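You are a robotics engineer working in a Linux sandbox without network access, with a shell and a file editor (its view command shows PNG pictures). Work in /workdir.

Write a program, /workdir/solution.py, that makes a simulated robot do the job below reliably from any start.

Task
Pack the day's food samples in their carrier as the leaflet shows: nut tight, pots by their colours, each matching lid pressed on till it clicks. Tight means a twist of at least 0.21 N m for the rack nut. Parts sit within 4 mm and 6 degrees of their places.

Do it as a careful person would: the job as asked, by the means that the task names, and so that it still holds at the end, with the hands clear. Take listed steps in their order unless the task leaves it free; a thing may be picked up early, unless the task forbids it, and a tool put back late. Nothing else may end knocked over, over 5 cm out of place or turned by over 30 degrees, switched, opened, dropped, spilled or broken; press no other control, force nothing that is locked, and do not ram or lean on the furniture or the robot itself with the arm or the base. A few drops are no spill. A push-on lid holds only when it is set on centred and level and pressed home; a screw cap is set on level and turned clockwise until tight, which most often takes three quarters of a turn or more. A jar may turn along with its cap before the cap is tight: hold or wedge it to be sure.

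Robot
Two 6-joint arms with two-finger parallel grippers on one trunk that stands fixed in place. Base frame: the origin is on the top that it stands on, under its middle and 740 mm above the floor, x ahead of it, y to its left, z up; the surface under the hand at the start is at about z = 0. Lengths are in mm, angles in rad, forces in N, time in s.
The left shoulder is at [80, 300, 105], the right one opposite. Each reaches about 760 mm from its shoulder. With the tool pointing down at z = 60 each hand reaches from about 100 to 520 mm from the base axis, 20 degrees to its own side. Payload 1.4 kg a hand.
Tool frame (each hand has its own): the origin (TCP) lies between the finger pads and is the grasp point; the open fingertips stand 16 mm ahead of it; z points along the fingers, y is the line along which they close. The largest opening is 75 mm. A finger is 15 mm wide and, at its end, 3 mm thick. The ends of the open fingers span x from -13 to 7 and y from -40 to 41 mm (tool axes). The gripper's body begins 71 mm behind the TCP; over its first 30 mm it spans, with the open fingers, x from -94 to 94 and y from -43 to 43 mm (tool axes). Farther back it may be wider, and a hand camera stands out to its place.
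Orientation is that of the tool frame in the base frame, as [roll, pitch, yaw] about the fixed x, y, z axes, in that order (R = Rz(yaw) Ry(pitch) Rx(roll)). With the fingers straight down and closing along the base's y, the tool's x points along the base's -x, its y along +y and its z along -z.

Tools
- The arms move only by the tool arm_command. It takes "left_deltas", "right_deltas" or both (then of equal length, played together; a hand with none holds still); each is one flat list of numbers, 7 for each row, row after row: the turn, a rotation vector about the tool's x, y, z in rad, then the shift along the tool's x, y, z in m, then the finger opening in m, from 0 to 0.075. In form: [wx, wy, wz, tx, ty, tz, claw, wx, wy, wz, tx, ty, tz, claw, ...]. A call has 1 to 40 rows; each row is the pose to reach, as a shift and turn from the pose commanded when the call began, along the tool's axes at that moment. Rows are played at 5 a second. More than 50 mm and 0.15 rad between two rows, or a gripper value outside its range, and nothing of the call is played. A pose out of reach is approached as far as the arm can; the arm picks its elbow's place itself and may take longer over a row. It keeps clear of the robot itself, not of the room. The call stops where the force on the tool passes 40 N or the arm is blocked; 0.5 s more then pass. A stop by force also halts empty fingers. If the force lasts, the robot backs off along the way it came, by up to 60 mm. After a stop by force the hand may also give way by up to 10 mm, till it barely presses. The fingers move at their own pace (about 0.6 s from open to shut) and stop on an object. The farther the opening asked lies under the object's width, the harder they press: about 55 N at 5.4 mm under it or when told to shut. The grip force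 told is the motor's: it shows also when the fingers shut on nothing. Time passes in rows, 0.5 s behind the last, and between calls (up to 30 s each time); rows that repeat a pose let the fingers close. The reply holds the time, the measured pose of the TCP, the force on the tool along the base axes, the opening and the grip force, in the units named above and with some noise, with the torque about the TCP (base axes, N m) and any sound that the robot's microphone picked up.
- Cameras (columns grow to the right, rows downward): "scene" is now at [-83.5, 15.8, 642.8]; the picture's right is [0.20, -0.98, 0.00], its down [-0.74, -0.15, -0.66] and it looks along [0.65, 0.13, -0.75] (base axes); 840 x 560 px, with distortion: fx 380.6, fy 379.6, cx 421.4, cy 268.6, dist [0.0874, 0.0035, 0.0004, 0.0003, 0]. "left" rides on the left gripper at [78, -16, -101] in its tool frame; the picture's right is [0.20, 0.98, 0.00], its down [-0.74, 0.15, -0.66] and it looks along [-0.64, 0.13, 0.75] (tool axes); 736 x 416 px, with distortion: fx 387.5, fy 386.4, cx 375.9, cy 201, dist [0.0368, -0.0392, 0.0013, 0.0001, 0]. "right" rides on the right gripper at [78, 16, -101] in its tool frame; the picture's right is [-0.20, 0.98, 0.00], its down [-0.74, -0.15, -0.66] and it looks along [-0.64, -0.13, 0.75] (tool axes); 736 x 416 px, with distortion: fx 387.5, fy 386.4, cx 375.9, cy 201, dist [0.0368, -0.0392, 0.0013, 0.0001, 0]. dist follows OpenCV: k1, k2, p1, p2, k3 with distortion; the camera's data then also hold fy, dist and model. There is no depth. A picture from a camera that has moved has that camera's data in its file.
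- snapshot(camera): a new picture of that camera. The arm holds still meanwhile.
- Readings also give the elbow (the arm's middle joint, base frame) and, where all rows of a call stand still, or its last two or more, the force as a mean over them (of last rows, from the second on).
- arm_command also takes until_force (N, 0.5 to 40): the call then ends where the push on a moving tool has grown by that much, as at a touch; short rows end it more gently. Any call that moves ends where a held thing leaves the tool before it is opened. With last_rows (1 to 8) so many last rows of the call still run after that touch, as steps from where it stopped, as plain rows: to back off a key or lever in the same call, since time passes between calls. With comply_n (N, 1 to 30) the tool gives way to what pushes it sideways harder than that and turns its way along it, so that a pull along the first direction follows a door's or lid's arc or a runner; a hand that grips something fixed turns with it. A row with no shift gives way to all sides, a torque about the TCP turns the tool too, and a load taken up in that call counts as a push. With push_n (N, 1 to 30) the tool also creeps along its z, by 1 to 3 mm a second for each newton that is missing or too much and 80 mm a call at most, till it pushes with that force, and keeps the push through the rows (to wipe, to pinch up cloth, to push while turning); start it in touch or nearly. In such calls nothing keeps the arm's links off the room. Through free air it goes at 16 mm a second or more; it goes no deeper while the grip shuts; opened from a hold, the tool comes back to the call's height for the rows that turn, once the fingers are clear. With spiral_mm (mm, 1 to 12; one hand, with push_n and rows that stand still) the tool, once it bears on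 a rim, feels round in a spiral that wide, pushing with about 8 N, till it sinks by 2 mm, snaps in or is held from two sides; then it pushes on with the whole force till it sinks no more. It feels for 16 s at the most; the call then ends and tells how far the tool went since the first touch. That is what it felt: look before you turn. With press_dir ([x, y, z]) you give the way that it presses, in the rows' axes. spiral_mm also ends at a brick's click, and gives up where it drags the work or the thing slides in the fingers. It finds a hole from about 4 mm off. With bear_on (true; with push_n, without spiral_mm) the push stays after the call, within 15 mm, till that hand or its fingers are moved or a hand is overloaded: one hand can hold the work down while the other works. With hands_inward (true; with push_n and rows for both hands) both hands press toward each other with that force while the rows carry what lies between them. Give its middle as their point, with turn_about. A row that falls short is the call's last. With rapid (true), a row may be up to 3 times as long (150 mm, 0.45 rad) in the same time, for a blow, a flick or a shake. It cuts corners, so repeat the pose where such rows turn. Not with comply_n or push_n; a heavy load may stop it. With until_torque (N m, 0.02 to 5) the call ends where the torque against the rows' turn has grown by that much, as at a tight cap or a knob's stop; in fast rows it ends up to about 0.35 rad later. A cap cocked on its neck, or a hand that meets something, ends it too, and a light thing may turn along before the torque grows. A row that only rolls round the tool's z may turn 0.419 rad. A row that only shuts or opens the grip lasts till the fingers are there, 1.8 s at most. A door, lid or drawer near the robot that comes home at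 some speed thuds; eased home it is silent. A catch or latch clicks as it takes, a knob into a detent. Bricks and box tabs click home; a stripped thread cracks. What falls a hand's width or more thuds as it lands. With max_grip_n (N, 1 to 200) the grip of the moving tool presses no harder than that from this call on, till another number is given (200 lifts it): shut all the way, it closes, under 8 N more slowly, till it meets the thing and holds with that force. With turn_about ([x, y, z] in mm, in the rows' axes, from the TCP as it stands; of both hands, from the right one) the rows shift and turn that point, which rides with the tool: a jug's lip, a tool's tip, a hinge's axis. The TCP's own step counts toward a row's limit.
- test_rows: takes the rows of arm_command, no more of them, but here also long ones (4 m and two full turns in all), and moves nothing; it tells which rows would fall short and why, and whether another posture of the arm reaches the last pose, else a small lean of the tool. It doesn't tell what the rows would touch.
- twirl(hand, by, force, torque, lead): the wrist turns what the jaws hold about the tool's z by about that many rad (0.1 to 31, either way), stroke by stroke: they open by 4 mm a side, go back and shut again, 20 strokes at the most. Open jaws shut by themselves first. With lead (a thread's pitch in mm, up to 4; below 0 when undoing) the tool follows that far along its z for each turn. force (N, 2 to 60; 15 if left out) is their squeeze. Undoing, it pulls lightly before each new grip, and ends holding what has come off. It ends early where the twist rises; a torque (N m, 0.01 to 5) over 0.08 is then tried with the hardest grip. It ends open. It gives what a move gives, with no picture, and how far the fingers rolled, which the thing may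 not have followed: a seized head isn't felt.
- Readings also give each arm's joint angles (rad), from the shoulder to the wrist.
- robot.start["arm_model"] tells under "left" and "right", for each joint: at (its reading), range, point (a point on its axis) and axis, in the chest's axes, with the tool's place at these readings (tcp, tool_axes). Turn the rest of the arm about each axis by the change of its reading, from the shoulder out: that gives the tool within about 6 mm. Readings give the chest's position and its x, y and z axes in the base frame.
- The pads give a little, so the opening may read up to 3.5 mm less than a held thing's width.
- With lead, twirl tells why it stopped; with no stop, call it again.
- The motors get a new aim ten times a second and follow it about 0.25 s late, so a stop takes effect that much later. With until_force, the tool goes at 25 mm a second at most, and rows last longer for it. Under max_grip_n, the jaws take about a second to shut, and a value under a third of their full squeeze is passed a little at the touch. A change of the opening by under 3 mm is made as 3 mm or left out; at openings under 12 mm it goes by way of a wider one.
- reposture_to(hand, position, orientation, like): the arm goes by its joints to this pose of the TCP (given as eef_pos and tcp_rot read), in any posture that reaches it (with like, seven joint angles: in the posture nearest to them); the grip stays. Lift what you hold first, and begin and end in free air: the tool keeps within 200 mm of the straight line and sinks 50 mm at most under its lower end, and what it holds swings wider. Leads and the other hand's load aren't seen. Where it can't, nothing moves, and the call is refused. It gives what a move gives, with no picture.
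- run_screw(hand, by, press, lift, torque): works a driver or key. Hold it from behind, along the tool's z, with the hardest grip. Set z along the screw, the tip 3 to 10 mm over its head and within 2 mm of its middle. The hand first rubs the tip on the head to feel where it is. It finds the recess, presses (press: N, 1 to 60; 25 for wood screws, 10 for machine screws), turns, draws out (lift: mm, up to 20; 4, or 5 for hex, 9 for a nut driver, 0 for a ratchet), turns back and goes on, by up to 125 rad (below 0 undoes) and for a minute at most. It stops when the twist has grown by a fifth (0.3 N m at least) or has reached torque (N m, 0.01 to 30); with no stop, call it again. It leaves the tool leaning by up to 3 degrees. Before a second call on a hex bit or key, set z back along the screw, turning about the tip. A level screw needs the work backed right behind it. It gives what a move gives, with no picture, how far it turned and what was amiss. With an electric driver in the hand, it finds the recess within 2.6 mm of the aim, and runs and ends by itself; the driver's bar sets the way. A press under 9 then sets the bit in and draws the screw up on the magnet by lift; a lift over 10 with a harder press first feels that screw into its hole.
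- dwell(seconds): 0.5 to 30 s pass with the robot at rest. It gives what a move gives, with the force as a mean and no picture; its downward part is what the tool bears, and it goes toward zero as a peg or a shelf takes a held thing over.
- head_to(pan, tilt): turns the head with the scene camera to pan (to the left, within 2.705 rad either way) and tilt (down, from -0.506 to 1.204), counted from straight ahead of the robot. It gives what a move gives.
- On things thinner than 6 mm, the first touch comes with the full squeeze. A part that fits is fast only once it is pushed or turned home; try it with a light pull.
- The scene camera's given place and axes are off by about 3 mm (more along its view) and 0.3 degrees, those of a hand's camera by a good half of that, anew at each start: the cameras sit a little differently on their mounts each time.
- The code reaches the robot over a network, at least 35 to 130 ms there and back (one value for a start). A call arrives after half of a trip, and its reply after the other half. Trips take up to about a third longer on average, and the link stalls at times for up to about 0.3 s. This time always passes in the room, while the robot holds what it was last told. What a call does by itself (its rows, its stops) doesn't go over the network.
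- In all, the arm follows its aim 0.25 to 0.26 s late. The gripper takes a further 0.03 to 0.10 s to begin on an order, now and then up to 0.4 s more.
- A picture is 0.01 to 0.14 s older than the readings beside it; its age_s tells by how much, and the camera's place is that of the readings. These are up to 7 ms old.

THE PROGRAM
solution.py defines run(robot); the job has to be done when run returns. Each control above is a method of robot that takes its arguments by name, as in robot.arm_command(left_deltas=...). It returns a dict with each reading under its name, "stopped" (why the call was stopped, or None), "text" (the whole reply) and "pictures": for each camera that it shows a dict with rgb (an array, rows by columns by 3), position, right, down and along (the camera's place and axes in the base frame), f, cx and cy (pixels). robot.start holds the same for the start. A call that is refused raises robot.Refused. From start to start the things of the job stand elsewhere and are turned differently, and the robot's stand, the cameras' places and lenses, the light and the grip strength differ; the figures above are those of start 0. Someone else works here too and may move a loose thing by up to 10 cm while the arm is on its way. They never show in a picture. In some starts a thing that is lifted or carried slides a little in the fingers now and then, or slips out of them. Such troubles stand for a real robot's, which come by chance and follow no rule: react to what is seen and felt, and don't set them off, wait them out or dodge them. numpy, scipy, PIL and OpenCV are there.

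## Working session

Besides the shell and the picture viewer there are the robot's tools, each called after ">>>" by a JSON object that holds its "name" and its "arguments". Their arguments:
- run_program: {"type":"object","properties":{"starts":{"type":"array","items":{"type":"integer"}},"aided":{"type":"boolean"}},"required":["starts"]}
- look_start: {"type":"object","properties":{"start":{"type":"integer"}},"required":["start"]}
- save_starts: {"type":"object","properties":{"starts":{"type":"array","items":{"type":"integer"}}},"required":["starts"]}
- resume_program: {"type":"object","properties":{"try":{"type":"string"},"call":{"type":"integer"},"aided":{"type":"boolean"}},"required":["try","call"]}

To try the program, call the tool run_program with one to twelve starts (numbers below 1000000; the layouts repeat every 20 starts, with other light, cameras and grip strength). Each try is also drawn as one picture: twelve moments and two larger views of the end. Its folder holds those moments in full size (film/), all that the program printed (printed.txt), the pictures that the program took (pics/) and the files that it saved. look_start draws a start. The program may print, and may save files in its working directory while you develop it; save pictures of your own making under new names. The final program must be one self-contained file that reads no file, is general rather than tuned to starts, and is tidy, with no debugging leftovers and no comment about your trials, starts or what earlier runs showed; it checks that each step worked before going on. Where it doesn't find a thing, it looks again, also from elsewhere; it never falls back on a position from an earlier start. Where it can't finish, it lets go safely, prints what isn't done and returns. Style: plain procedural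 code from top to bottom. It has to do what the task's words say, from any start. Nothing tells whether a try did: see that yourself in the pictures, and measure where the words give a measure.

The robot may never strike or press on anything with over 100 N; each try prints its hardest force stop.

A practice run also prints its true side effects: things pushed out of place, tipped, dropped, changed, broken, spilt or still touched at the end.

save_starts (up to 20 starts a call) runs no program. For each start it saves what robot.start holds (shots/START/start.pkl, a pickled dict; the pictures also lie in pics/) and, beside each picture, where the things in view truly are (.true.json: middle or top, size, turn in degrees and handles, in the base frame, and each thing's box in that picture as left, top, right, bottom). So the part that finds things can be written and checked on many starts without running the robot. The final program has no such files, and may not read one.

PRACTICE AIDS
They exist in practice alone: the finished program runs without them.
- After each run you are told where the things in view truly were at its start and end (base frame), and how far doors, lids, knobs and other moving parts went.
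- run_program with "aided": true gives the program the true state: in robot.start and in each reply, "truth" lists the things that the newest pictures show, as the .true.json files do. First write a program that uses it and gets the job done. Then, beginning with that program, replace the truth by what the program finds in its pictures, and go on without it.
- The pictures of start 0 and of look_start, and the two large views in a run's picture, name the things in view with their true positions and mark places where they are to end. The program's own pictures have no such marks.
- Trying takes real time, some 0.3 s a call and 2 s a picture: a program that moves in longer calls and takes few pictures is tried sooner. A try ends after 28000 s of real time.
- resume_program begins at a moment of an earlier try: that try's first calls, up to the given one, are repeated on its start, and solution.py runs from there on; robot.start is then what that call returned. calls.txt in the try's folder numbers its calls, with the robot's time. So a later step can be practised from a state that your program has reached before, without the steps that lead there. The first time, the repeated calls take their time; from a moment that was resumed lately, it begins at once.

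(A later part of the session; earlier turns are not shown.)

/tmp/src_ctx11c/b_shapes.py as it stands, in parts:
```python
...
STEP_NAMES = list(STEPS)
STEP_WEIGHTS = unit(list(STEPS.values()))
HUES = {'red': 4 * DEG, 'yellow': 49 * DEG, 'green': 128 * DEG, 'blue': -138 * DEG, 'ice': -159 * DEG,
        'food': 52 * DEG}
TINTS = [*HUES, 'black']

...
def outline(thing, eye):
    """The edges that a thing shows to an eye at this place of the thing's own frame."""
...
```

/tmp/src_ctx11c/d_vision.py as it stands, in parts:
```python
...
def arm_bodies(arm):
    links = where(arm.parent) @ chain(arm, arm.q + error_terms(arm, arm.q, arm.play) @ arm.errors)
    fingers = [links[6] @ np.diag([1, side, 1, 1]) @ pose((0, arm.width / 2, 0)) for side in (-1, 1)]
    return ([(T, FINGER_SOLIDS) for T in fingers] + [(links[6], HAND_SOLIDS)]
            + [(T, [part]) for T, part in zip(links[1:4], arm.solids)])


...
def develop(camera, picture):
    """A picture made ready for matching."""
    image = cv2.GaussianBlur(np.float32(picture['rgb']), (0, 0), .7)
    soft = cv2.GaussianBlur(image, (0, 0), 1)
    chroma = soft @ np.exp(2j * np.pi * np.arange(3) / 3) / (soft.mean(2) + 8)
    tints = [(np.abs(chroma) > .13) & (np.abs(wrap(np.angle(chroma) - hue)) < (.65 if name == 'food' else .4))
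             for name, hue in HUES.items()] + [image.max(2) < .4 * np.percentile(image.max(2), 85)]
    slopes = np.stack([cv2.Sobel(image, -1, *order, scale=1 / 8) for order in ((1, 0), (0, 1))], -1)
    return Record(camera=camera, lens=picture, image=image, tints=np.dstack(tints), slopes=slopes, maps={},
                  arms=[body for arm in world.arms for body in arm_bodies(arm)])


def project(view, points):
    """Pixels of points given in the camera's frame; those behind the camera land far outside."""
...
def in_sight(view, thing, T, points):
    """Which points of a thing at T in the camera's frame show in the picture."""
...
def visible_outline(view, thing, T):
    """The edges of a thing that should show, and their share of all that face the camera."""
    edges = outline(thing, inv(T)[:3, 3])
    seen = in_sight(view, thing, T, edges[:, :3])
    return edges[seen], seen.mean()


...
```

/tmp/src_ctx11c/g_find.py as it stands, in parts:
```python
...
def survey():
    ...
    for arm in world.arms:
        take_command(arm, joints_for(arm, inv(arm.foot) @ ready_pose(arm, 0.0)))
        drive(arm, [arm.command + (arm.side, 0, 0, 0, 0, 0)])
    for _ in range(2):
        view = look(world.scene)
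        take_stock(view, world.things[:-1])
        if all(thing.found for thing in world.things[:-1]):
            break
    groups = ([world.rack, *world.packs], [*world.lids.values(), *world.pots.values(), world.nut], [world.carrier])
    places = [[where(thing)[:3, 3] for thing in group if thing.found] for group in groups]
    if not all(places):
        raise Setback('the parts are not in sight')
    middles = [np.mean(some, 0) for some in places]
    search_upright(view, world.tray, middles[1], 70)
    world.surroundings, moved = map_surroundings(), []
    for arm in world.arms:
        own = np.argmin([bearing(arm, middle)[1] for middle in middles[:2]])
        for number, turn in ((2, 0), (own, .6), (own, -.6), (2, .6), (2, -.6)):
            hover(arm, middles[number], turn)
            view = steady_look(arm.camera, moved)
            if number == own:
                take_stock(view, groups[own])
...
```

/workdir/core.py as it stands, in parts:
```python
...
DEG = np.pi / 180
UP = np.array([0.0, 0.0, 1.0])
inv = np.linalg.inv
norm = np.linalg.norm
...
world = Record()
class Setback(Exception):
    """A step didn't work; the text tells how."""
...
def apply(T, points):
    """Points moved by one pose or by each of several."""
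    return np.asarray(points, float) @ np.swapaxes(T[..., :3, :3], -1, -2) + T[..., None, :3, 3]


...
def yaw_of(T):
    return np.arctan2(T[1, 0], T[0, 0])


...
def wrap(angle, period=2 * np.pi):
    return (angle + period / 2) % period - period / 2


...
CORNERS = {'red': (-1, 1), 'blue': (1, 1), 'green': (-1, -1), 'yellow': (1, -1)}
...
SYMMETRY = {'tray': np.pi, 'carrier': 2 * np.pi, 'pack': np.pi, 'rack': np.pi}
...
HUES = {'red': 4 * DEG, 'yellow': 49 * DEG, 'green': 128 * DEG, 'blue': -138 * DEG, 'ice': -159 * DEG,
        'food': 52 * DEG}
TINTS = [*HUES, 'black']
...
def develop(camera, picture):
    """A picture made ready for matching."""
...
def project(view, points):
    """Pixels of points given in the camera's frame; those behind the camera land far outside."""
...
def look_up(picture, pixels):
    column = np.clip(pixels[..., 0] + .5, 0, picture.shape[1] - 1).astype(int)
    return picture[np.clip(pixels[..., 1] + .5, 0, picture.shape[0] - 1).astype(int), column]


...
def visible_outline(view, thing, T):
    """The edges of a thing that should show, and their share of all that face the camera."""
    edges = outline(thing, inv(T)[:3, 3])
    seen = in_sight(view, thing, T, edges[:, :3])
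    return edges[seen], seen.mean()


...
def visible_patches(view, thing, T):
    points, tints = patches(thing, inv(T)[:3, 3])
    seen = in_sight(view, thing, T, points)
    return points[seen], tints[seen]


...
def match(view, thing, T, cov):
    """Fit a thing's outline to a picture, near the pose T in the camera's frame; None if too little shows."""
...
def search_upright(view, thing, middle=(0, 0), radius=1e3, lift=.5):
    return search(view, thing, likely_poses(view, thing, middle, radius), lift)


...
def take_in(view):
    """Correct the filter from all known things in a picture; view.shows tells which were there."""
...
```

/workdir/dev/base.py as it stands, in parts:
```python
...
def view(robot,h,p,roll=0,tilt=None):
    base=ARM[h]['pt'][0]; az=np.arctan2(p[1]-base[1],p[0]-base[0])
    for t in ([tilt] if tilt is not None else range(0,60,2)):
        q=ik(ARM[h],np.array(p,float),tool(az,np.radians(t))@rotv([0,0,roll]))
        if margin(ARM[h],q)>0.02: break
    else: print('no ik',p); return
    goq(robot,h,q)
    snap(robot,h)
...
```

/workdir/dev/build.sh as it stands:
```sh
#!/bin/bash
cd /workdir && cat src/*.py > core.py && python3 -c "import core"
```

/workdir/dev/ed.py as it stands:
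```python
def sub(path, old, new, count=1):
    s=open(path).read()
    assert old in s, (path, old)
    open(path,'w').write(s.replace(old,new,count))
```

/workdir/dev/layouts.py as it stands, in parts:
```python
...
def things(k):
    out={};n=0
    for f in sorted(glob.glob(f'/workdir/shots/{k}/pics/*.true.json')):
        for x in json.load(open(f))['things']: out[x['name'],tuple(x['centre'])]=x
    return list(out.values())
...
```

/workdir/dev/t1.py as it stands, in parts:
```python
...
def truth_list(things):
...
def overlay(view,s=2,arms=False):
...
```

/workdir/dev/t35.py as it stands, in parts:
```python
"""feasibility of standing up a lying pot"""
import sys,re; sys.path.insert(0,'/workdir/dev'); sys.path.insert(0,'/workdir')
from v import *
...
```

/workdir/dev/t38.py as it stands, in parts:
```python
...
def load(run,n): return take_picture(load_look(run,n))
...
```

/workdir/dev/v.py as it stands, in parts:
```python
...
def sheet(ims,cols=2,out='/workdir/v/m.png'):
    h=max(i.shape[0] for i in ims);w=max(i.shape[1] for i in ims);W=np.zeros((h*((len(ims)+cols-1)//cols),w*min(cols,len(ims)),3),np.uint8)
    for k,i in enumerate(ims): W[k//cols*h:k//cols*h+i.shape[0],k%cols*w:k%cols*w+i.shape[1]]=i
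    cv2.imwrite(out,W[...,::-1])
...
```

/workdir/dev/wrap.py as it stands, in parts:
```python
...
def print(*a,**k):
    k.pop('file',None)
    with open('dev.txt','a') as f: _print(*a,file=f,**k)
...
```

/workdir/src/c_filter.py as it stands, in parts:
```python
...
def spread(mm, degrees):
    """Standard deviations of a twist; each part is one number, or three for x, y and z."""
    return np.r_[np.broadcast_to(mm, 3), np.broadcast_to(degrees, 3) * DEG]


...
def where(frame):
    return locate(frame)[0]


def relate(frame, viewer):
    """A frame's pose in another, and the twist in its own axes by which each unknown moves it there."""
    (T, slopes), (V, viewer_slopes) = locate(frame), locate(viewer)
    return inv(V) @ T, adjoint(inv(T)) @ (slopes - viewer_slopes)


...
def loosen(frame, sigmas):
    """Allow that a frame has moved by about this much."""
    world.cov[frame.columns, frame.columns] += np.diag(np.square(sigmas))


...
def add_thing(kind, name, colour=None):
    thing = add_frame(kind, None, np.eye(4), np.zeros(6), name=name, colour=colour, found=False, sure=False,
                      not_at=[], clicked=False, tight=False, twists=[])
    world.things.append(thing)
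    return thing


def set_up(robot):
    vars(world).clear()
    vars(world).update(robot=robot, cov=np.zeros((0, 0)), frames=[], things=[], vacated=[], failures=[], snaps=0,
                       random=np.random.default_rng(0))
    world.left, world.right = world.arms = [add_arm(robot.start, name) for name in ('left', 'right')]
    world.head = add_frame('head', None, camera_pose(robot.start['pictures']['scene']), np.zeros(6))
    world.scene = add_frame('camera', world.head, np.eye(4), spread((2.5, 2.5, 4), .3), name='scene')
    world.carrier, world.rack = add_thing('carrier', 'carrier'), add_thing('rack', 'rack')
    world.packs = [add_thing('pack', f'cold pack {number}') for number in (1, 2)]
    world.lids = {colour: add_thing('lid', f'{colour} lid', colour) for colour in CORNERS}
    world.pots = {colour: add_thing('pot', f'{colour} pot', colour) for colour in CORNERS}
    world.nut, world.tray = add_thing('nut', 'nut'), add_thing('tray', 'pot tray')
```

```bash
cd /workdir; nproc; cat > dev/t41.py <<'E'
"""search test on the saved starts (scene camera), and tracking merits in the hand cameras"""
import os;os.environ['OMP_NUM_THREADS']=os.environ['OPENBLAS_NUM_THREADS']='1'
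import sys; sys.path.insert(0,'dev')
from t1 import *
import multiprocessing as mp
cv2.setNumThreads(1)
om=core.match;LOGM=[]
def m2(view,*a):
    f=om(view,*a)
    if f: LOGM.append((f.merit,f.share,(where(view.camera)@f.T)[:2,3]))
    return f
core.match=m2
def one(k):
    s=pickle.load(open(f'shots/{k}/start.pkl','rb'));set_up(Record(start=s))
    tr=truth_list(json.load(open(f'shots/{k}/pics/000_scene.true.json'))['things'])
    v=develop(world.scene,s['pictures']['scene']);rows=[]
    stats={c:(float(np.mean(s['pictures'][c]['rgb'].min(2)>248)),*np.percentile(s['pictures'][c]['rgb'].reshape(-1,3),75,axis=0)) for c in('scene','left','right')}
    for th in world.things[:-1]:
        LOGM.clear();ok=search_upright(v,th);c=[T for t,T in tr if t.kind==th.kind and t.colour==th.colour]
        e=min([norm(T[:2,3]-th.T[:2,3])+(100*abs(wrap(yaw_of(T)-yaw_of(th.T),SYMMETRY[th.kind])) if th.kind in SYMMETRY else 0) for T in c]+[999])
        right=[(m,sh) for m,sh,p in LOGM if c and min(norm(T[:2,3]-p) for T in c)<12];wrong=[m for m,sh,p in LOGM if sh>.45 and (not c or min(norm(T[:2,3]-p) for T in c)>25)]
        share=max([visible_outline(v,th,inv(where(v.camera))@T)[1] for T in c]+[0])
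        rows.append((k,th.name,ok,e,max(right+[(0,0)]),max(wrong+[0]),share))
    hand=[]
    set_up(Record(start=s));tr=truth_list(json.load(open(f'shots/{k}/pics/000_scene.true.json'))['things'])
    for th,T in tr: th.T=T;th.found=True;loosen(th,spread((.5,.5,.3),(.2,.2,.5)))
    for arm in world.arms:
        v=take_in(develop(arm.camera,s['pictures'][arm.name]))
        for th in world.things:
            if th.found and v.shows[th.name] is not None:
                T,H=relate(th,arm.camera);f=om(v,th,T,H@world.cov@H.T+np.diag(spread(.4,.2)**2))
                if f: hand.append((k,arm.name,th.name,v.shows[th.name],f.merit,f.share))
    return k,stats,rows,hand
if __name__=='__main__':
    ks=list(map(int,sys.argv[2:])) or sorted(int(d) for d in os.listdir('shots'))
    with mp.Pool(os.cpu_count()) as p: R=p.map(one,ks,1)
    pickle.dump(R,open(sys.argv[1],'wb'))
E
cat > dev/t42.py <<'E'
import pickle,sys,numpy as np
np.set_printoptions(precision=2,suppress=True,linewidth=200)
R=pickle.load(open(sys.argv[1],'rb'))
if len(sys.argv)>2:
  for cam in('scene','left','right'):
    o=sorted(R,key=lambda r:-r[1][cam][0]);print(cam,'burnt',[(r[0],round(r[1][cam][0],2)) for r in o[:12]])
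    o=sorted(R,key=lambda r:sum(r[1][cam][1:]));print(cam,'dark',[(r[0],int(sum(r[1][cam][1:])/3)) for r in o[:8]])
rows=[x for r in R for x in r[2]]
for n in dict.fromkeys(x[1] for x in rows):
    xs=[x for x in rows if x[1]==n];vis=[x for x in xs if x[6]>.7]
    print(n.ljust(12),'n',len(vis),'right pct 0,2,10,50',np.percentile([x[4][0] for x in vis],[0,2,10,50]),'wrong max',np.percentile([x[5] for x in xs],[100,98,90]),'missed',[(x[0],round(float(x[4][0]),2)) for x in vis if not x[2]][:8],'WRONG',[(x[0],int(x[3])) for x in xs if x[2] and x[3]>12][:8])
H=[x for r in R for x in r[3]]
for n in dict.fromkeys(x[2] for x in H):
    xs=[x for x in H if x[2]==n];print('hand',n.ljust(12),len(xs),np.percentile([x[4] for x in xs],[0,2,10,50]),[(x[0],x[1][0],round(float(x[4]),2),round(float(x[5]),1)) for x in xs if not x[3]][:7])
E
time python dev/t41.py /tmp/r0.pkl; python dev/t42.py /tmp/r0.pkl 1
```

```text
2
Still running in the background as job /tmp/bash_jobs.1000/05d019a51771 (pid 16561).
```

```bash
cd /workdir; ps aux | grep t41 | head; cat /tmp/bash_jobs.1000/05d019a51771/stdout
```

```text
agent    16793  0.0  0.0   4320  2644 ?        S    03:02   0:00 grep t41
2
```

```bash
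cd /workdir; ps aux | grep t41 | head -4; cat /tmp/bash_jobs.1000/05d019a51771/stdout /tmp/bash_jobs.1000/05d019a51771/stderr; which py-spy
```

```text
agent    17121  0.0  0.0   4320  2680 ?        S    03:12   0:00 grep t41
2which: no py-spy in (/usr/local/sbin:/usr/local/bin:/usr/sbin:/usr/bin:/sbin:/bin)
```

```bash
cd /workdir; cat > /tmp/e2.py <<'E'
import sys;sys.path.insert(0,'/workdir/dev')
from ed import sub
sub('src/g_find.py','''    places = [[where(thing)[:3, 3] for thing in group if thing.found] for group in groups]
    if not all(places):
        raise Setback('the parts are not in sight')
    middles = [np.mean(some, 0) for some in places]
''','''    seen = [where(thing)[:3, 3] for thing in world.things if thing.found]
    if not seen:
        raise Setback('the parts are not in sight')
    middles = [np.mean([where(thing)[:3, 3] for thing in group if thing.found] or seen, 0) for group in groups]
''')
E
python /tmp/e2.py; sleep 240; cat /tmp/bash_jobs.1000/05d019a51771/stdout
```

```text
2
```

```bash
cat /tmp/bash_jobs.1000/05d019a51771/stdout /tmp/bash_jobs.1000/05d019a51771/stderr | cut -c1-420
```

```text
2
scene burnt [(61, 0.37), (1042, 0.22), (1152, 0.21), (19, 0.14), (1070, 0.13), (1067, 0.12), (1134, 0.1), (9, 0.08), (1172, 0.07), (1030, 0.07), (1118, 0.06), (1147, 0.06)]
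scene dark [(1097, 160), (1009, 162), (1056, 169), (1173, 174), (1058, 175), (17, 176), (1004, 176), (1135, 176)]
left burnt [(1005, 0.28), (16, 0.12), (1001, 0.11), (1071, 0.11), (1040, 0.1), (1062, 0.09), (1027, 0.08), (1145, 0.08), (7, 0.08), (1152, 0.08), (61, 0.08), (2, 0.07)]
left dark [(1047, 135), (1135, 137), (1086, 143), (1064, 147), (1173, 148), (1084, 148), (1119, 150), (1026, 151)]
right burnt [(1043, 0.29), (1142, 0.11), (1105, 0.04), (1071, 0.02), (8, 0.02), (1057, 0.01), (1134, 0.01), (1066, 0.01), (1054, 0.0), (1101, 0.0), (1171, 0.0), (1145, 0.0)]
right dark [(1168, 149), (0, 154), (1148, 154), (1136, 155), (1004, 156), (1140, 156), (1026, 157), (11, 158)]
carrier      n 200 right pct 0,2,10,50 [0.29 0.87 0.92 0.95] wrong max [0.49 0.33 0.28] missed [(61, 0.29)] WRONG []
rack         n 189 right pct 0,2,10,50 [0.9  0.92 0.93 0.96] wrong max [0.53 0.5  0.47] missed [] WRONG []
cold pack 1  n 170 right pct 0,2,10,50 [0.71 0.74 0.78 0.92] wrong max [0.84 0.84 0.76] missed [] WRONG []
cold pack 2  n 166 right pct 0,2,10,50 [0.52 0.68 0.73 0.84] wrong max [0.86 0.84 0.76] missed [(1029, 0.6), (1096, 0.52)] WRONG []
red lid      n 200 right pct 0,2,10,50 [0.94 0.94 0.98 1.  ] wrong max [0.87 0.83 0.76] missed [] WRONG []
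blue lid     n 200 right pct 0,2,10,50 [0.82 0.95 0.98 1.  ] wrong max [0.61 0.56 0.46] missed [] WRONG []
green lid    n 200 right pct 0,2,10,50 [0.71 0.73 0.78 0.84] wrong max [0.64 0.56 0.5 ] missed [(1044, 0.71), (1084, 0.71), (1104, 0.71), (1144, 0.71)] WRONG []
yellow lid   n 200 right pct 0,2,10,50 [0.32 0.66 0.73 0.81] wrong max [1.   0.94 0.81] missed [(4, 0.49), (1024, 0.32), (1026, 0.7), (1067, 0.38), (1070, 0.7), (1076, 0.67), (1077, 0.71), (1095, 0.38)] WRONG [(7, 79), (14, 49), (15, 53), (1011, 68), (1017, 110), (1055, 45), (1061, 117), (1084, 47)]
red pot      n 200 right pct 0,2,10,50 [0.75 0.81 0.87 0.96] wrong max [0.49 0.48 0.47] missed [] WRONG []
blue pot     n 200 right pct 0,2,10,50 [0.51 0.54 0.6  0.71] wrong max [0.47 0.43 0.38] missed [(1040, 0.51)] WRONG []
green pot    n 200 right pct 0,2,10,50 [0.38 0.64 0.79 0.9 ] wrong max [0.46 0.45 0.43] missed [(1051, 0.38), (1149, 0.5)] WRONG []
yellow pot   n 171 right pct 0,2,10,50 [0.46 0.53 0.81 0.91] wrong max [0.71 0.7  0.69] missed [] WRONG [(13, 999), (19, 67), (1011, 59), (1013, 999), (1019, 999), (1033, 999), (1039, 999), (1042, 55)]
nut          n 200 right pct 0,2,10,50 [0.9  0.92 0.95 0.98] wrong max [0.73 0.64 0.59] missed [] WRONG []

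real	38m30.078s
user	71m21.917s
sys	1m8.322s
```

```bash
cd /workdir; grep -l '^SURVEY' runs/0[34]*/dev.txt | wc -l; grep '^SURVEY' runs/0[34]*/dev.txt | cut -c1-200 | tail; dev/build.sh; cat > dev/t43.py <<'E'
import os;os.environ['OMP_NUM_THREADS']=os.environ['OPENBLAS_NUM_THREADS']='1'
import sys; sys.path.insert(0,'dev')
from t1 import *
import multiprocessing as mp
cv2.setNumThreads(1)
def one(k):
    s=pickle.load(open(f'shots/{k}/start.pkl','rb'));set_up(Record(start=s))
    tr=truth_list(json.load(open(f'shots/{k}/pics/000_scene.true.json'))['things'])
    for th,T in tr: th.T=T;th.found=True
    v=develop(world.scene,s['pictures']['scene']);out=[]
    soft=cv2.GaussianBlur(v.image,(0,0),1);chroma = soft @ np.exp(2j * np.pi * np.arange(3) / 3) / (soft.mean(2) + 8)
    for th,T in tr:
        f=match(v,th,inv(where(v.camera))@T,np.diag(spread((2,2,1.5),.3)**2))
        if not f or f.share<.6: continue
        pts,tints=visible_patches(v,th,f.T);px=project(v,apply(f.T,pts))
        for t in set(tints):
            if TINTS[t]=='black': continue
            c=look_up(chroma,px[tints==t]);out.append((k,th.kind,str(th.colour),TINTS[t],np.median(np.abs(c)),np.median(wrap(np.angle(c)-HUES[TINTS[t]]))/DEG,np.median(look_up(soft,px[tints==t]).max(1))))
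    return out
if __name__=='__main__':
    with mp.Pool(2) as p: R=sum(p.map(one,sorted(int(d) for d in os.listdir('shots')),1),[])
    pickle.dump(R,open('/tmp/hues.pkl','wb'))
    np.set_printoptions(precision=2)
    for key in sorted({r[1:4] for r in R}):
        A=np.array([(r[0],*r[4:]) for r in R if r[1:4]==key]);o=A[np.argsort(-abs(A[:,2]))[:4]]
        print(' '.join(key).ljust(20),'chroma',np.percentile(A[:,1],[0,2,50]),'hue',np.percentile(A[:,2],[0,2,50,98,100]).round(),'worst',[(int(a),int(c),int(d)) for a,b,c,d in o])
E
time python dev/t43.py
```

```text
6
runs/042_start67/dev.txt:SURVEY blue lid True [ 423.16 -201.13    3.47] {'centre': [413.0, -199.0, 10.0], 'yaw': 173.0, 'tilt': 0, 'foot_top_z': [4.0, 16.0]}
runs/042_start67/dev.txt:SURVEY green lid True [ 468.91 -341.24    3.99] {'centre': [459.0, -339.0, 10.0], 'yaw': 127.0, 'tilt': 0, 'foot_top_z': [4.0, 16.0]}
runs/042_start67/dev.txt:SURVEY yellow lid True [ 318.9  -315.35    3.77] {'centre': [309.0, -313.0, 10.0], 'yaw': -90.0, 'tilt': 0, 'foot_top_z': [4.0, 16.0]}
runs/042_start67/dev.txt:SURVEY red pot True [ 383.49 -349.71    4.33] {'centre': [374.0, -348.0, 37.0], 'yaw': -90.0, 'tilt': 0, 'foot_top_z': [4.0, 70.0]}
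runs/042_start67/dev.txt:SURVEY blue pot True [ 253.68 -270.27    4.06] {'centre': [244.0, -269.0, 37.0], 'yaw': -90.0, 'tilt': 0, 'foot_top_z': [4.0, 70.0]}
runs/042_start67/dev.txt:SURVEY green pot True [ 383.8  -270.31    4.15] {'centre': [374.0, -268.0, 37.0], 'yaw': -90.0, 'tilt': 0, 'foot_top_z': [4.0, 70.0]}
runs/042_start67/dev.txt:SURVEY yellow pot True [ 253.73 -350.32    4.27] {'centre': [244.0, -349.0, 37.0], 'yaw': -90.0, 'tilt': 0, 'foot_top_z': [4.0, 70.0]}
runs/042_start67/dev.txt:SURVEY nut True [ 261.8  -187.71    3.42] {'centre': [252.0, -186.0, 11.0], 'yaw': -117.0, 'tilt': 0, 'foot_top_z': [4.0, 18.0]}
runs/044_start63/dev.txt:SURVEY cold pack 1 True [210.89 261.37   4.02] {'centre': [203.0, 260.0, 15.0], 'yaw': -94.0, 'tilt': 0, 'foot_top_z': [4.0, 26.0]}
runs/044_start70/dev.txt:SURVEY pot tray False [0. 0. 0.] None
carrier None blue    chroma [0.23 0.32 0.43] hue [-24.  -9.  -3.   2.   7.] worst [(61, -23, 242), (19, -14, 243), (1051, -13, 238), (1126, -9, 241)]
carrier None green   chroma [0.1  0.32 0.4 ] hue [-30. -13.   3.  15.  29.] worst [(12, -30, 206), (61, 28, 247), (1018, 22, 210), (1051, 21, 203)]
carrier None red     chroma [0.22 0.36 0.59] hue [-6. -4.  0.  4.  4.] worst [(1018, -5, 234), (1051, -5, 220), (61, -5, 238), (1139, 4, 234)]
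carrier None yellow  chroma [0.34 0.47 0.66] hue [-5. -3.  3.  9. 13.] worst [(1051, 13, 202), (1052, 11, 193), (61, 10, 250), (1126, 10, 217)]
lid blue blue        chroma [0.32 0.44 0.59] hue [-25.  -3.  -0.   4.   4.] worst [(61, -24, 252), (1012, 4, 191), (1126, -4, 250), (1117, 4, 218)]
lid green green      chroma [0.37 0.41 0.54] hue [-13.  -9.   3.  13.  19.] worst [(1051, 18, 202), (61, 15, 247), (1018, 15, 177), (1100, -13, 145)]
lid red red          chroma [0.27 0.53 0.88] hue [-10.  -5.  -2.   1.   2.] worst [(61, -9, 253), (1051, -6, 201), (1163, -5, 200), (1031, -4, 226)]
lid yellow yellow    chroma [0.45 0.49 1.03] hue [-8. -5. -2. 11. 14.] worst [(1051, 14, 238), (1172, 10, 254), (1152, 10, 254), (61, 10, 254)]
pack None ice        chroma [0.27 0.4  0.54] hue [-21. -10.   0.   5.   6.] worst [(61, -20, 254), (61, -20, 253), (19, -14, 254), (19, -12, 254)]
pot blue blue        chroma [0.13 0.17 0.3 ] hue [-7. -3.  3. 14. 19.] worst [(1026, 18, 107), (12, 17, 101), (1003, 17, 139), (1028, 16, 107)]
pot blue food        chroma [0.33 0.49 0.7 ] hue [-17. -13.  -9.   3.   8.] worst [(1026, -16, 249), (1028, -15, 242), (1153, -15, 242), (1048, -13, 226)]
pot green food       chroma [0.24 0.44 0.53] hue [ 9. 15. 23. 33. 43.] worst [(1051, 43, 232), (1018, 39, 219), (1126, 34, 243), (1116, 33, 194)]
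pot green green      chroma [0.23 0.26 0.34] hue [-32. -27.  -7.   8.  15.] worst [(1122, -32, 92), (1081, -29, 85), (1100, -28, 101), (1062, -27, 91)]
pot red food         chroma [0.34 0.49 0.63] hue [-28. -27. -24. -20. -14.] worst [(1026, -28, 109), (1028, -28, 105), (1153, -27, 181), (1012, -27, 158)]
pot red red          chroma [0.4  0.46 0.63] hue [-3. -2.  2.  6.  6.] worst [(1132, 6, 168), (1149, 5, 119), (7, 5, 152), (3, 5, 145)]
pot yellow food      chroma [0.14 0.16 0.48] hue [-15. -11.  -6.  14.  30.] worst [(1051, 29, 254), (1052, 16, 218), (1031, 16, 246), (1111, 15, 251)]
pot yellow yellow    chroma [0.26 0.63 0.9 ] hue [-11.  -8.  -4.   1.   6.] worst [(1026, -10, 123), (1028, -10, 105), (1012, -8, 132), (1115, -8, 119)]
real	1m38.653s
user	3m2.315s
sys	0m5.947s
```

```bash
cd /workdir; cat > /tmp/e3.py <<'E'
import sys;sys.path.insert(0,'/workdir/dev')
from ed import sub
sub('src/b_shapes.py','''HUES = {'red': 4 * DEG, 'yellow': 49 * DEG, 'green': 128 * DEG, 'blue': -138 * DEG, 'ice': -159 * DEG,
        'food': 52 * DEG}
''','''# The range of each colour's hue in degrees; in a bright picture, green and blue fade toward each other.
HUES = {'red': (-19, 27), 'yellow': (26, 72), 'green': (95, 167), 'blue': (186, 245), 'ice': (170, 224),
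        'food': (15, 98)}
''')
sub('src/d_vision.py','''    tints = [(np.abs(chroma) > .13) & (np.abs(wrap(np.angle(chroma) - hue)) < (.65 if name == 'food' else .4))
             for name, hue in HUES.items()] + [image.max(2) < .4 * np.percentile(image.max(2), 85)]
''','''    coloured, hue = np.abs(chroma) > .13, np.angle(chroma) / DEG
    tints = [coloured & ((hue - low) % 360 < high - low) for low, high in HUES.values()]
    tints.append(image.max(2) < .4 * np.percentile(image.max(2), 85))
''')
sub('src/d_vision.py','''                  arms=[body for arm in world.arms for body in arm_bodies(arm)])


def project(''','''                  glare=cv2.erode(image.min(2), np.ones((5, 5))) > 245,
                  arms=[body for arm in world.arms for body in arm_bodies(arm)])


def project(''')
sub('src/d_vision.py','''    """The edges of a thing that should show, and their share of all that face the camera."""
    edges = outline(thing, inv(T)[:3, 3])
    seen = in_sight(view, thing, T, edges[:, :3])
''','''    """The edges of a thing that should show, and their share of all that face the camera.  Glare hides plain ones."""
    edges = outline(thing, inv(T)[:3, 3])
    plain = edges[:, 9] == STEP_NAMES.index('any')
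    seen = in_sight(view, thing, T, edges[:, :3])
    seen &= ~(plain & look_up(view.glare, project(view, apply(T, edges[:, :3]))))
''')
E
python /tmp/e3.py; dev/build.sh; python - <<'E'
import re
s=open('/workdir/dev/t41.py').read()
a=s.index("    set_up(Record(start=s));tr=truth_list");b=s.index("    return k,stats")
open('/workdir/dev/t41.py','w').write(s[:a]+s[b:])
E
K="61 1042 1152 19 1070 1067 1134 9 1051 1018 12 1122 1081 1100 1149 1040 1026 1028 1029 1096 1044 4 1024 1095 7 14 15 1011 1017 1055"; time python dev/t41.py /tmp/r1.pkl $K; python dev/t42.py /tmp/r1.pkl | cut -c1-330
```

```text
carrier      n 30 right pct 0,2,10,50 [0.75 0.85 0.92 0.95] wrong max [0.33 0.3  0.26] missed [] WRONG []
rack         n 29 right pct 0,2,10,50 [0.91 0.92 0.94 0.96] wrong max [0.5  0.48 0.46] missed [] WRONG []
cold pack 1  n 24 right pct 0,2,10,50 [0.79 0.79 0.8  0.95] wrong max [0.84 0.82 0.78] missed [] WRONG []
cold pack 2  n 24 right pct 0,2,10,50 [0.52 0.56 0.7  0.9 ] wrong max [0.84 0.81 0.73] missed [(1029, 0.6), (1096, 0.52)] WRONG []
red lid      n 30 right pct 0,2,10,50 [0.94 0.95 1.   1.  ] wrong max [0.76 0.75 0.73] missed [] WRONG []
blue lid     n 30 right pct 0,2,10,50 [0.94 0.95 0.98 1.  ] wrong max [0.53 0.51 0.47] missed [] WRONG []
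green lid    n 30 right pct 0,2,10,50 [0.71 0.72 0.74 0.83] wrong max [0.63 0.61 0.56] missed [(1044, 0.71)] WRONG []
yellow lid   n 30 right pct 0,2,10,50 [0.29 0.32 0.48 0.79] wrong max [1.   0.96 0.86] missed [(1070, 0.7), (1067, 0.29), (4, 0.49), (1024, 0.35), (1095, 0.38)] WRONG [(1152, 61), (7, 79), (15, 53), (1011, 68), (1055, 45)]
red pot      n 30 right pct 0,2,10,50 [0.75 0.77 0.85 0.96] wrong max [0.49 0.48 0.47] missed [] WRONG []
blue pot     n 30 right pct 0,2,10,50 [0.51 0.55 0.6  0.71] wrong max [0.51 0.47 0.4 ] missed [(1040, 0.51)] WRONG []
green pot    n 30 right pct 0,2,10,50 [0.71 0.71 0.81 0.9 ] wrong max [0.46 0.45 0.45] missed [] WRONG []
yellow pot   n 27 right pct 0,2,10,50 [0.47 0.48 0.64 0.91] wrong max [0.71 0.71 0.68] missed [] WRONG [(1042, 54), (1152, 61), (19, 67), (1067, 62), (1011, 59)]
nut          n 30 right pct 0,2,10,50 [0.9  0.92 0.95 0.98] wrong max [0.69 0.67 0.6 ] missed [] WRONG []
real	4m37.148s
user	8m35.823s
sys	0m18.417s
```

```bash
cd /workdir; cat > dev/t44.py <<'E'
import sys; sys.path.insert(0,'dev')
from t1 import *
from v import sheet
ims=[]
for k in map(int,sys.argv[1:]):
    s=pickle.load(open(f'shots/{k}/start.pkl','rb'));set_up(Record(start=s))
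    v=develop(world.scene,s['pictures']['scene'])
    for th in world.things[4:-1]: search_upright(v,th)
    P=project(v,apply(inv(where(v.camera)),[where(t)[:3,3]+25*UP for t in world.things[4:-1] if t.found]));c=np.median(P,0).astype(int)
    im=overlay(v,3)
    for th in (world.lids['yellow'],world.pots['yellow']):
        if th.found: p=project(v,apply(inv(where(v.camera)),[where(th)[:3,3]]))[0]*3;cv2.putText(im,th.kind[0].upper(),tuple(p.astype(int).tolist()),0,.7,(255,0,255),2)
    im=im[3*(c[1]-70):3*(c[1]+70),3*(c[0]-80):3*(c[0]+80)].copy();cv2.putText(im,str(k),(4,16),0,.5,(255,0,255),1);ims.append(im)
sheet(ims,3)
E
python dev/t44.py 7 1011 1152 1042 1067 1024; cat > dev/t45.py <<'E'
import pickle,glob,sys,numpy as np
sys.path.insert(0,'.')
n=0
for d in sorted(glob.glob('runs/0[34]*_start*')):
    L=sorted(glob.glob(d+'/look_*.pkl'));S=sorted(glob.glob(d+'/state_*.pkl'))
    if len(L)<5 or not S or not L[0].endswith('005.pkl'): continue
    a=pickle.loads(pickle.load(open(L[1],'rb'))[0]);b=pickle.load(open(S[0],'rb'));n+=1
    bad=[(x.name,int(np.linalg.norm(x.T[:2,3]-y.T[:2,3])) if x.found else 'missed') for x,y in zip(a['things'][:-1],b['things']) if not x.found or np.linalg.norm(x.T[:2,3]-y.T[:2,3])>20]
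    if bad: print(d,bad)
print(n)
E
python dev/t45.py
```

```text
runs/031_start37 [('carrier', 92)]
runs/034_start115 [('yellow lid', 124), ('blue pot', 'missed')]
runs/041_start49 [('yellow pot', 64)]
runs/042_start62 [('yellow pot', 'missed')]
runs/044_start66 [('carrier', 64)]
runs/044_start69 [('green lid', 'missed')]
72
```

View /workdir/v/m.png

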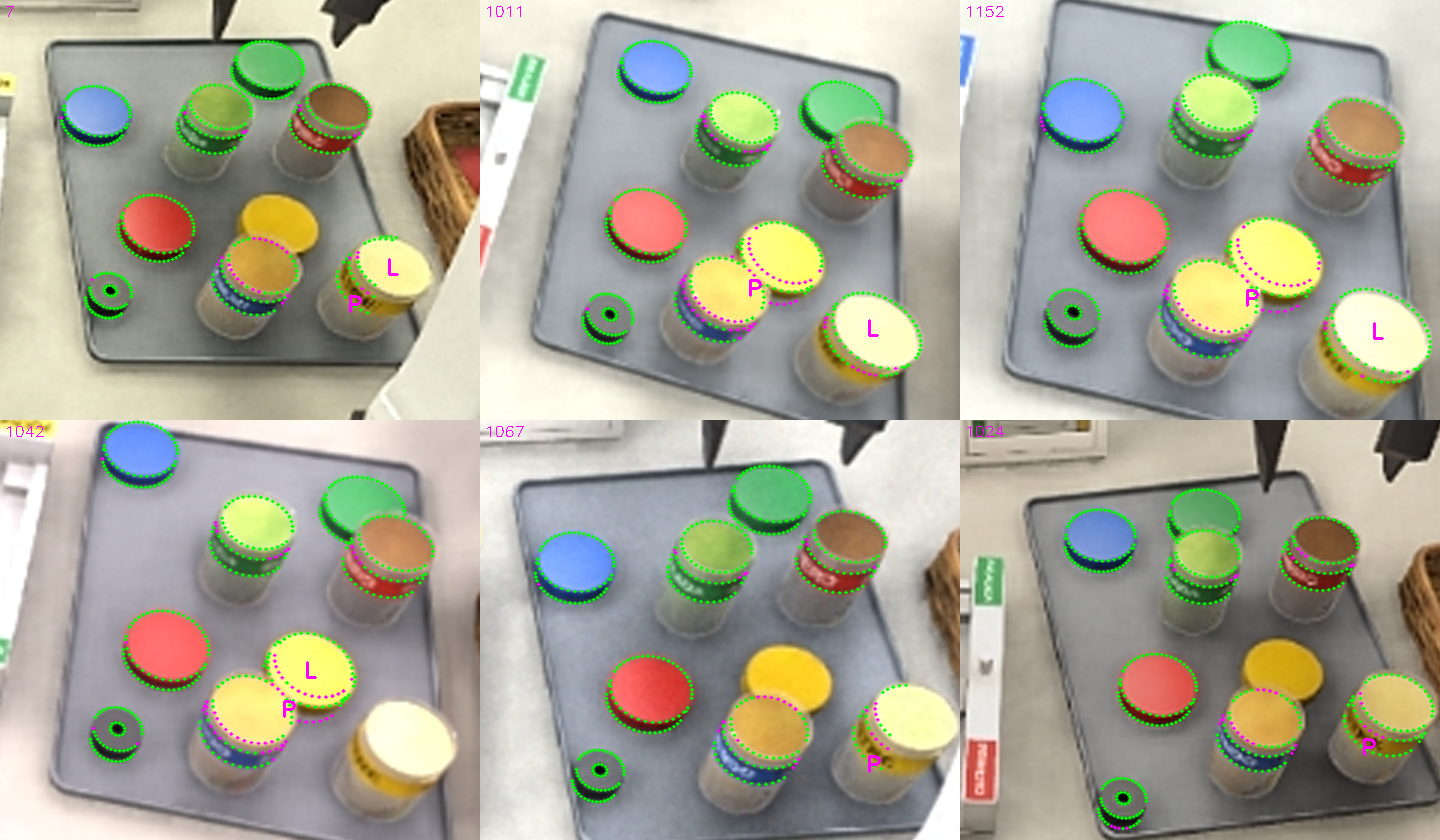

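```bash
cd /workdir; cat > /tmp/e4.py <<'E'
import sys;sys.path.insert(0,'/workdir/dev')
from ed import sub
a='''    world.lids = {colour: add_thing('lid', f'{colour} lid', colour) for colour in CORNERS}
''';b='''    world.pots = {colour: add_thing('pot', f'{colour} pot', colour) for colour in CORNERS}
'''
sub('src/c_filter.py',a+b,b+a)
sub('src/g_find.py','[*world.lids.values(), *world.pots.values(), world.nut]','[*world.pots.values(), *world.lids.values(), world.nut]')
sub('dev/t41.py','for th in world.things[:-1]:','for th in world.things[int(os.environ.get("FROM",0)):-1]:')
E
python /tmp/e4.py; dev/build.sh; K="61 1042 1152 19 1070 1067 1134 9 1051 1018 12 1122 1081 1100 1149 1040 1026 1028 1029 1096 1044 4 1024 1095 7 14 15 1011 1017 1055 1061 1084 1076 1077 1104 1144"; time FROM=4 python dev/t41.py /tmp/r1.pkl $K; python dev/t42.py /tmp/r1.pkl | cut -c1-330
```

```text
red pot      n 36 right pct 0,2,10,50 [0.76 0.76 0.82 0.96] wrong max [0.49 0.48 0.47] missed [] WRONG []
blue pot     n 36 right pct 0,2,10,50 [0.51 0.55 0.59 0.69] wrong max [0.53 0.43 0.37] missed [(1040, 0.51)] WRONG []
green pot    n 36 right pct 0,2,10,50 [0.72 0.73 0.8  0.9 ] wrong max [0.46 0.45 0.44] missed [] WRONG []
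yellow pot   n 33 right pct 0,2,10,50 [0.4  0.46 0.72 0.91] wrong max [0.72 0.7  0.68] missed [] WRONG [(1042, 55), (19, 66), (1067, 63), (1011, 60)]
red lid      n 36 right pct 0,2,10,50 [0.94 0.95 0.98 1.  ] wrong max [0.77 0.76 0.7 ] missed [] WRONG []
blue lid     n 36 right pct 0,2,10,50 [0.94 0.95 0.98 1.  ] wrong max [0.8  0.75 0.55] missed [] WRONG []
green lid    n 23 right pct 0,2,10,50 [0.98 0.98 1.   1.  ] wrong max [0.54 0.53 0.49] missed [] WRONG []
yellow lid   n 23 right pct 0,2,10,50 [0.78 0.78 0.8  0.89] wrong max [0.84 0.83 0.58] missed [] WRONG [(1042, 67), (1011, 66)]
nut          n 36 right pct 0,2,10,50 [0.9  0.92 0.95 0.97] wrong max [0.63 0.62 0.57] missed [] WRONG []
real	1m32.783s
user	2m47.556s
sys	0m7.672s
```

```bash
cd /workdir; cat > /tmp/e5.py <<'E'
import sys;sys.path.insert(0,'/workdir/dev')
from ed import sub
sub('src/d_vision.py','''    tints.append(image.max(2)''','''    tints[TINTS.index('food')] |= soft[..., 0] > 250  # pale food burns out
    tints.append(image.max(2)''')
E
python /tmp/e5.py; dev/build.sh; K="61 1042 1152 19 1070 1067 1134 9 1051 1018 1011 1172 1030 1118 1147 1040"; time FROM=4 python dev/t41.py /tmp/r1.pkl $K; python dev/t42.py /tmp/r1.pkl | cut -c1-330; python dev/t44.py 1011 1067 1042 19 1040 61
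```

```text
red pot      n 16 right pct 0,2,10,50 [0.88 0.89 0.92 0.96] wrong max [0.59 0.58 0.56] missed [] WRONG []
blue pot     n 16 right pct 0,2,10,50 [0.51 0.52 0.54 0.67] wrong max [0.4  0.4  0.38] missed [(1040, 0.51)] WRONG []
green pot    n 16 right pct 0,2,10,50 [0.74 0.75 0.81 0.93] wrong max [0.44 0.44 0.44] missed [] WRONG []
yellow pot   n 13 right pct 0,2,10,50 [0.4  0.42 0.49 0.88] wrong max [0.72 0.72 0.69] missed [] WRONG [(1042, 55), (19, 66), (1067, 63), (1011, 60), (1172, 61)]
red lid      n 16 right pct 0,2,10,50 [0.94 0.96 1.   1.  ] wrong max [0.76 0.72 0.62] missed [] WRONG []
blue lid     n 16 right pct 0,2,10,50 [0.94 0.94 0.97 1.  ] wrong max [0.73 0.72 0.69] missed [] WRONG []
green lid    n 13 right pct 0,2,10,50 [0.98 0.99 1.   1.  ] wrong max [0.48 0.47 0.46] missed [] WRONG []
yellow lid   n 7 right pct 0,2,10,50 [0.78 0.79 0.83 0.94] wrong max [0.89 0.88 0.84] missed [] WRONG [(1042, 67), (1011, 67), (1172, 61)]
nut          n 16 right pct 0,2,10,50 [0.95 0.95 0.97 0.97] wrong max [0.62 0.61 0.58] missed [] WRONG []
real	0m39.440s
user	1m10.721s
sys	0m3.037s
```

View /workdir/v/m.png

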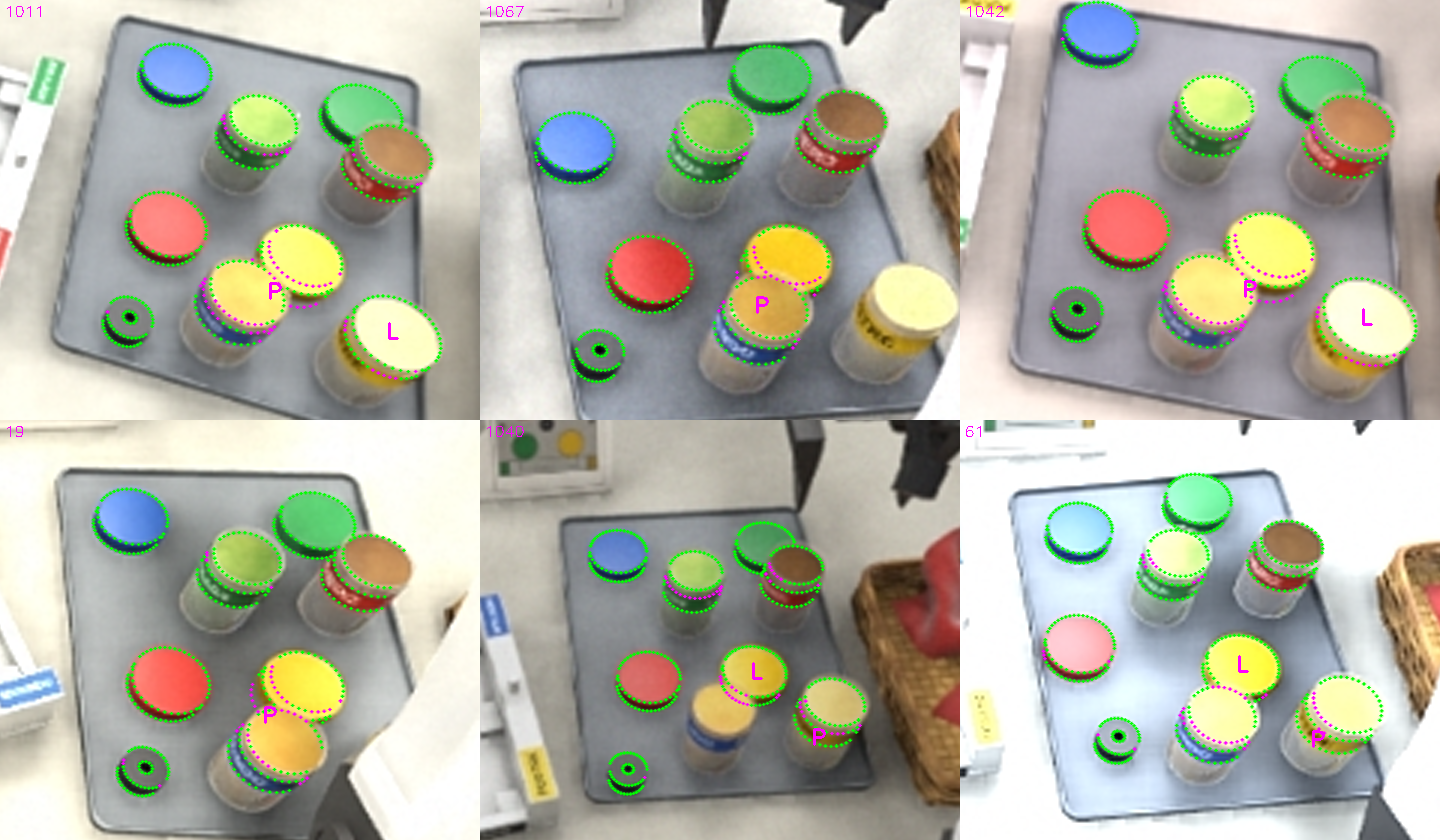

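```bash
cd /workdir; cat > /tmp/e5.py <<'E'
import sys;sys.path.insert(0,'/workdir/dev')
from ed import sub
sub('src/d_vision.py','''    tints[TINTS.index('food')] |= soft[..., 0] > 250  # pale food burns out
''','')
E
python /tmp/e5.py; dev/build.sh; dev/mk.sh dev/x0.py; rm -rf /tmp/src_ctx12a; cp -r src /tmp/src_ctx12a; cat dev/s.sh dev/p.sh
```

```text
#!/bin/bash
# only the unusual lines of a run
/workdir/dev/p.sh $1 '^ look|^== |rehearse|gripped|lower_in|^ press|heard: snap$| SITS |^PLAN.*[0-9] $|^ twists|^ carrier:|^TIGHTEN|^JIGGLE.* 2$|^dropped|slipped out|^FIND|^ nut: .*z\[91' ${2:-150} | uniq -c | sed 's/^ *1 //' | awk -v m=${3:-30} '/^####/{n=0} n++<m || /^END|^Not done|packed/'
#!/bin/bash
# short view of a run's printout:  p.sh NNN[_startK] [grep -v pattern] [width]
for f in /workdir/runs/$1/dev.txt; do echo "#### $(basename $(dirname $f))"
sed -e 's/np.float64//g' -e 's/\([0-9]\.[0-9][0-9]\)[0-9]*/\1/g' -e "s/'centre': //g; s/'foot_top_z': //g; s/  */ /g; s/\.0\([], ]\)/\1/g" $f | grep -v -E "${2:-^ look|^== |rehearse|^ press|gripped|lower_in}" | cut -c1-${3:-220}; done
```

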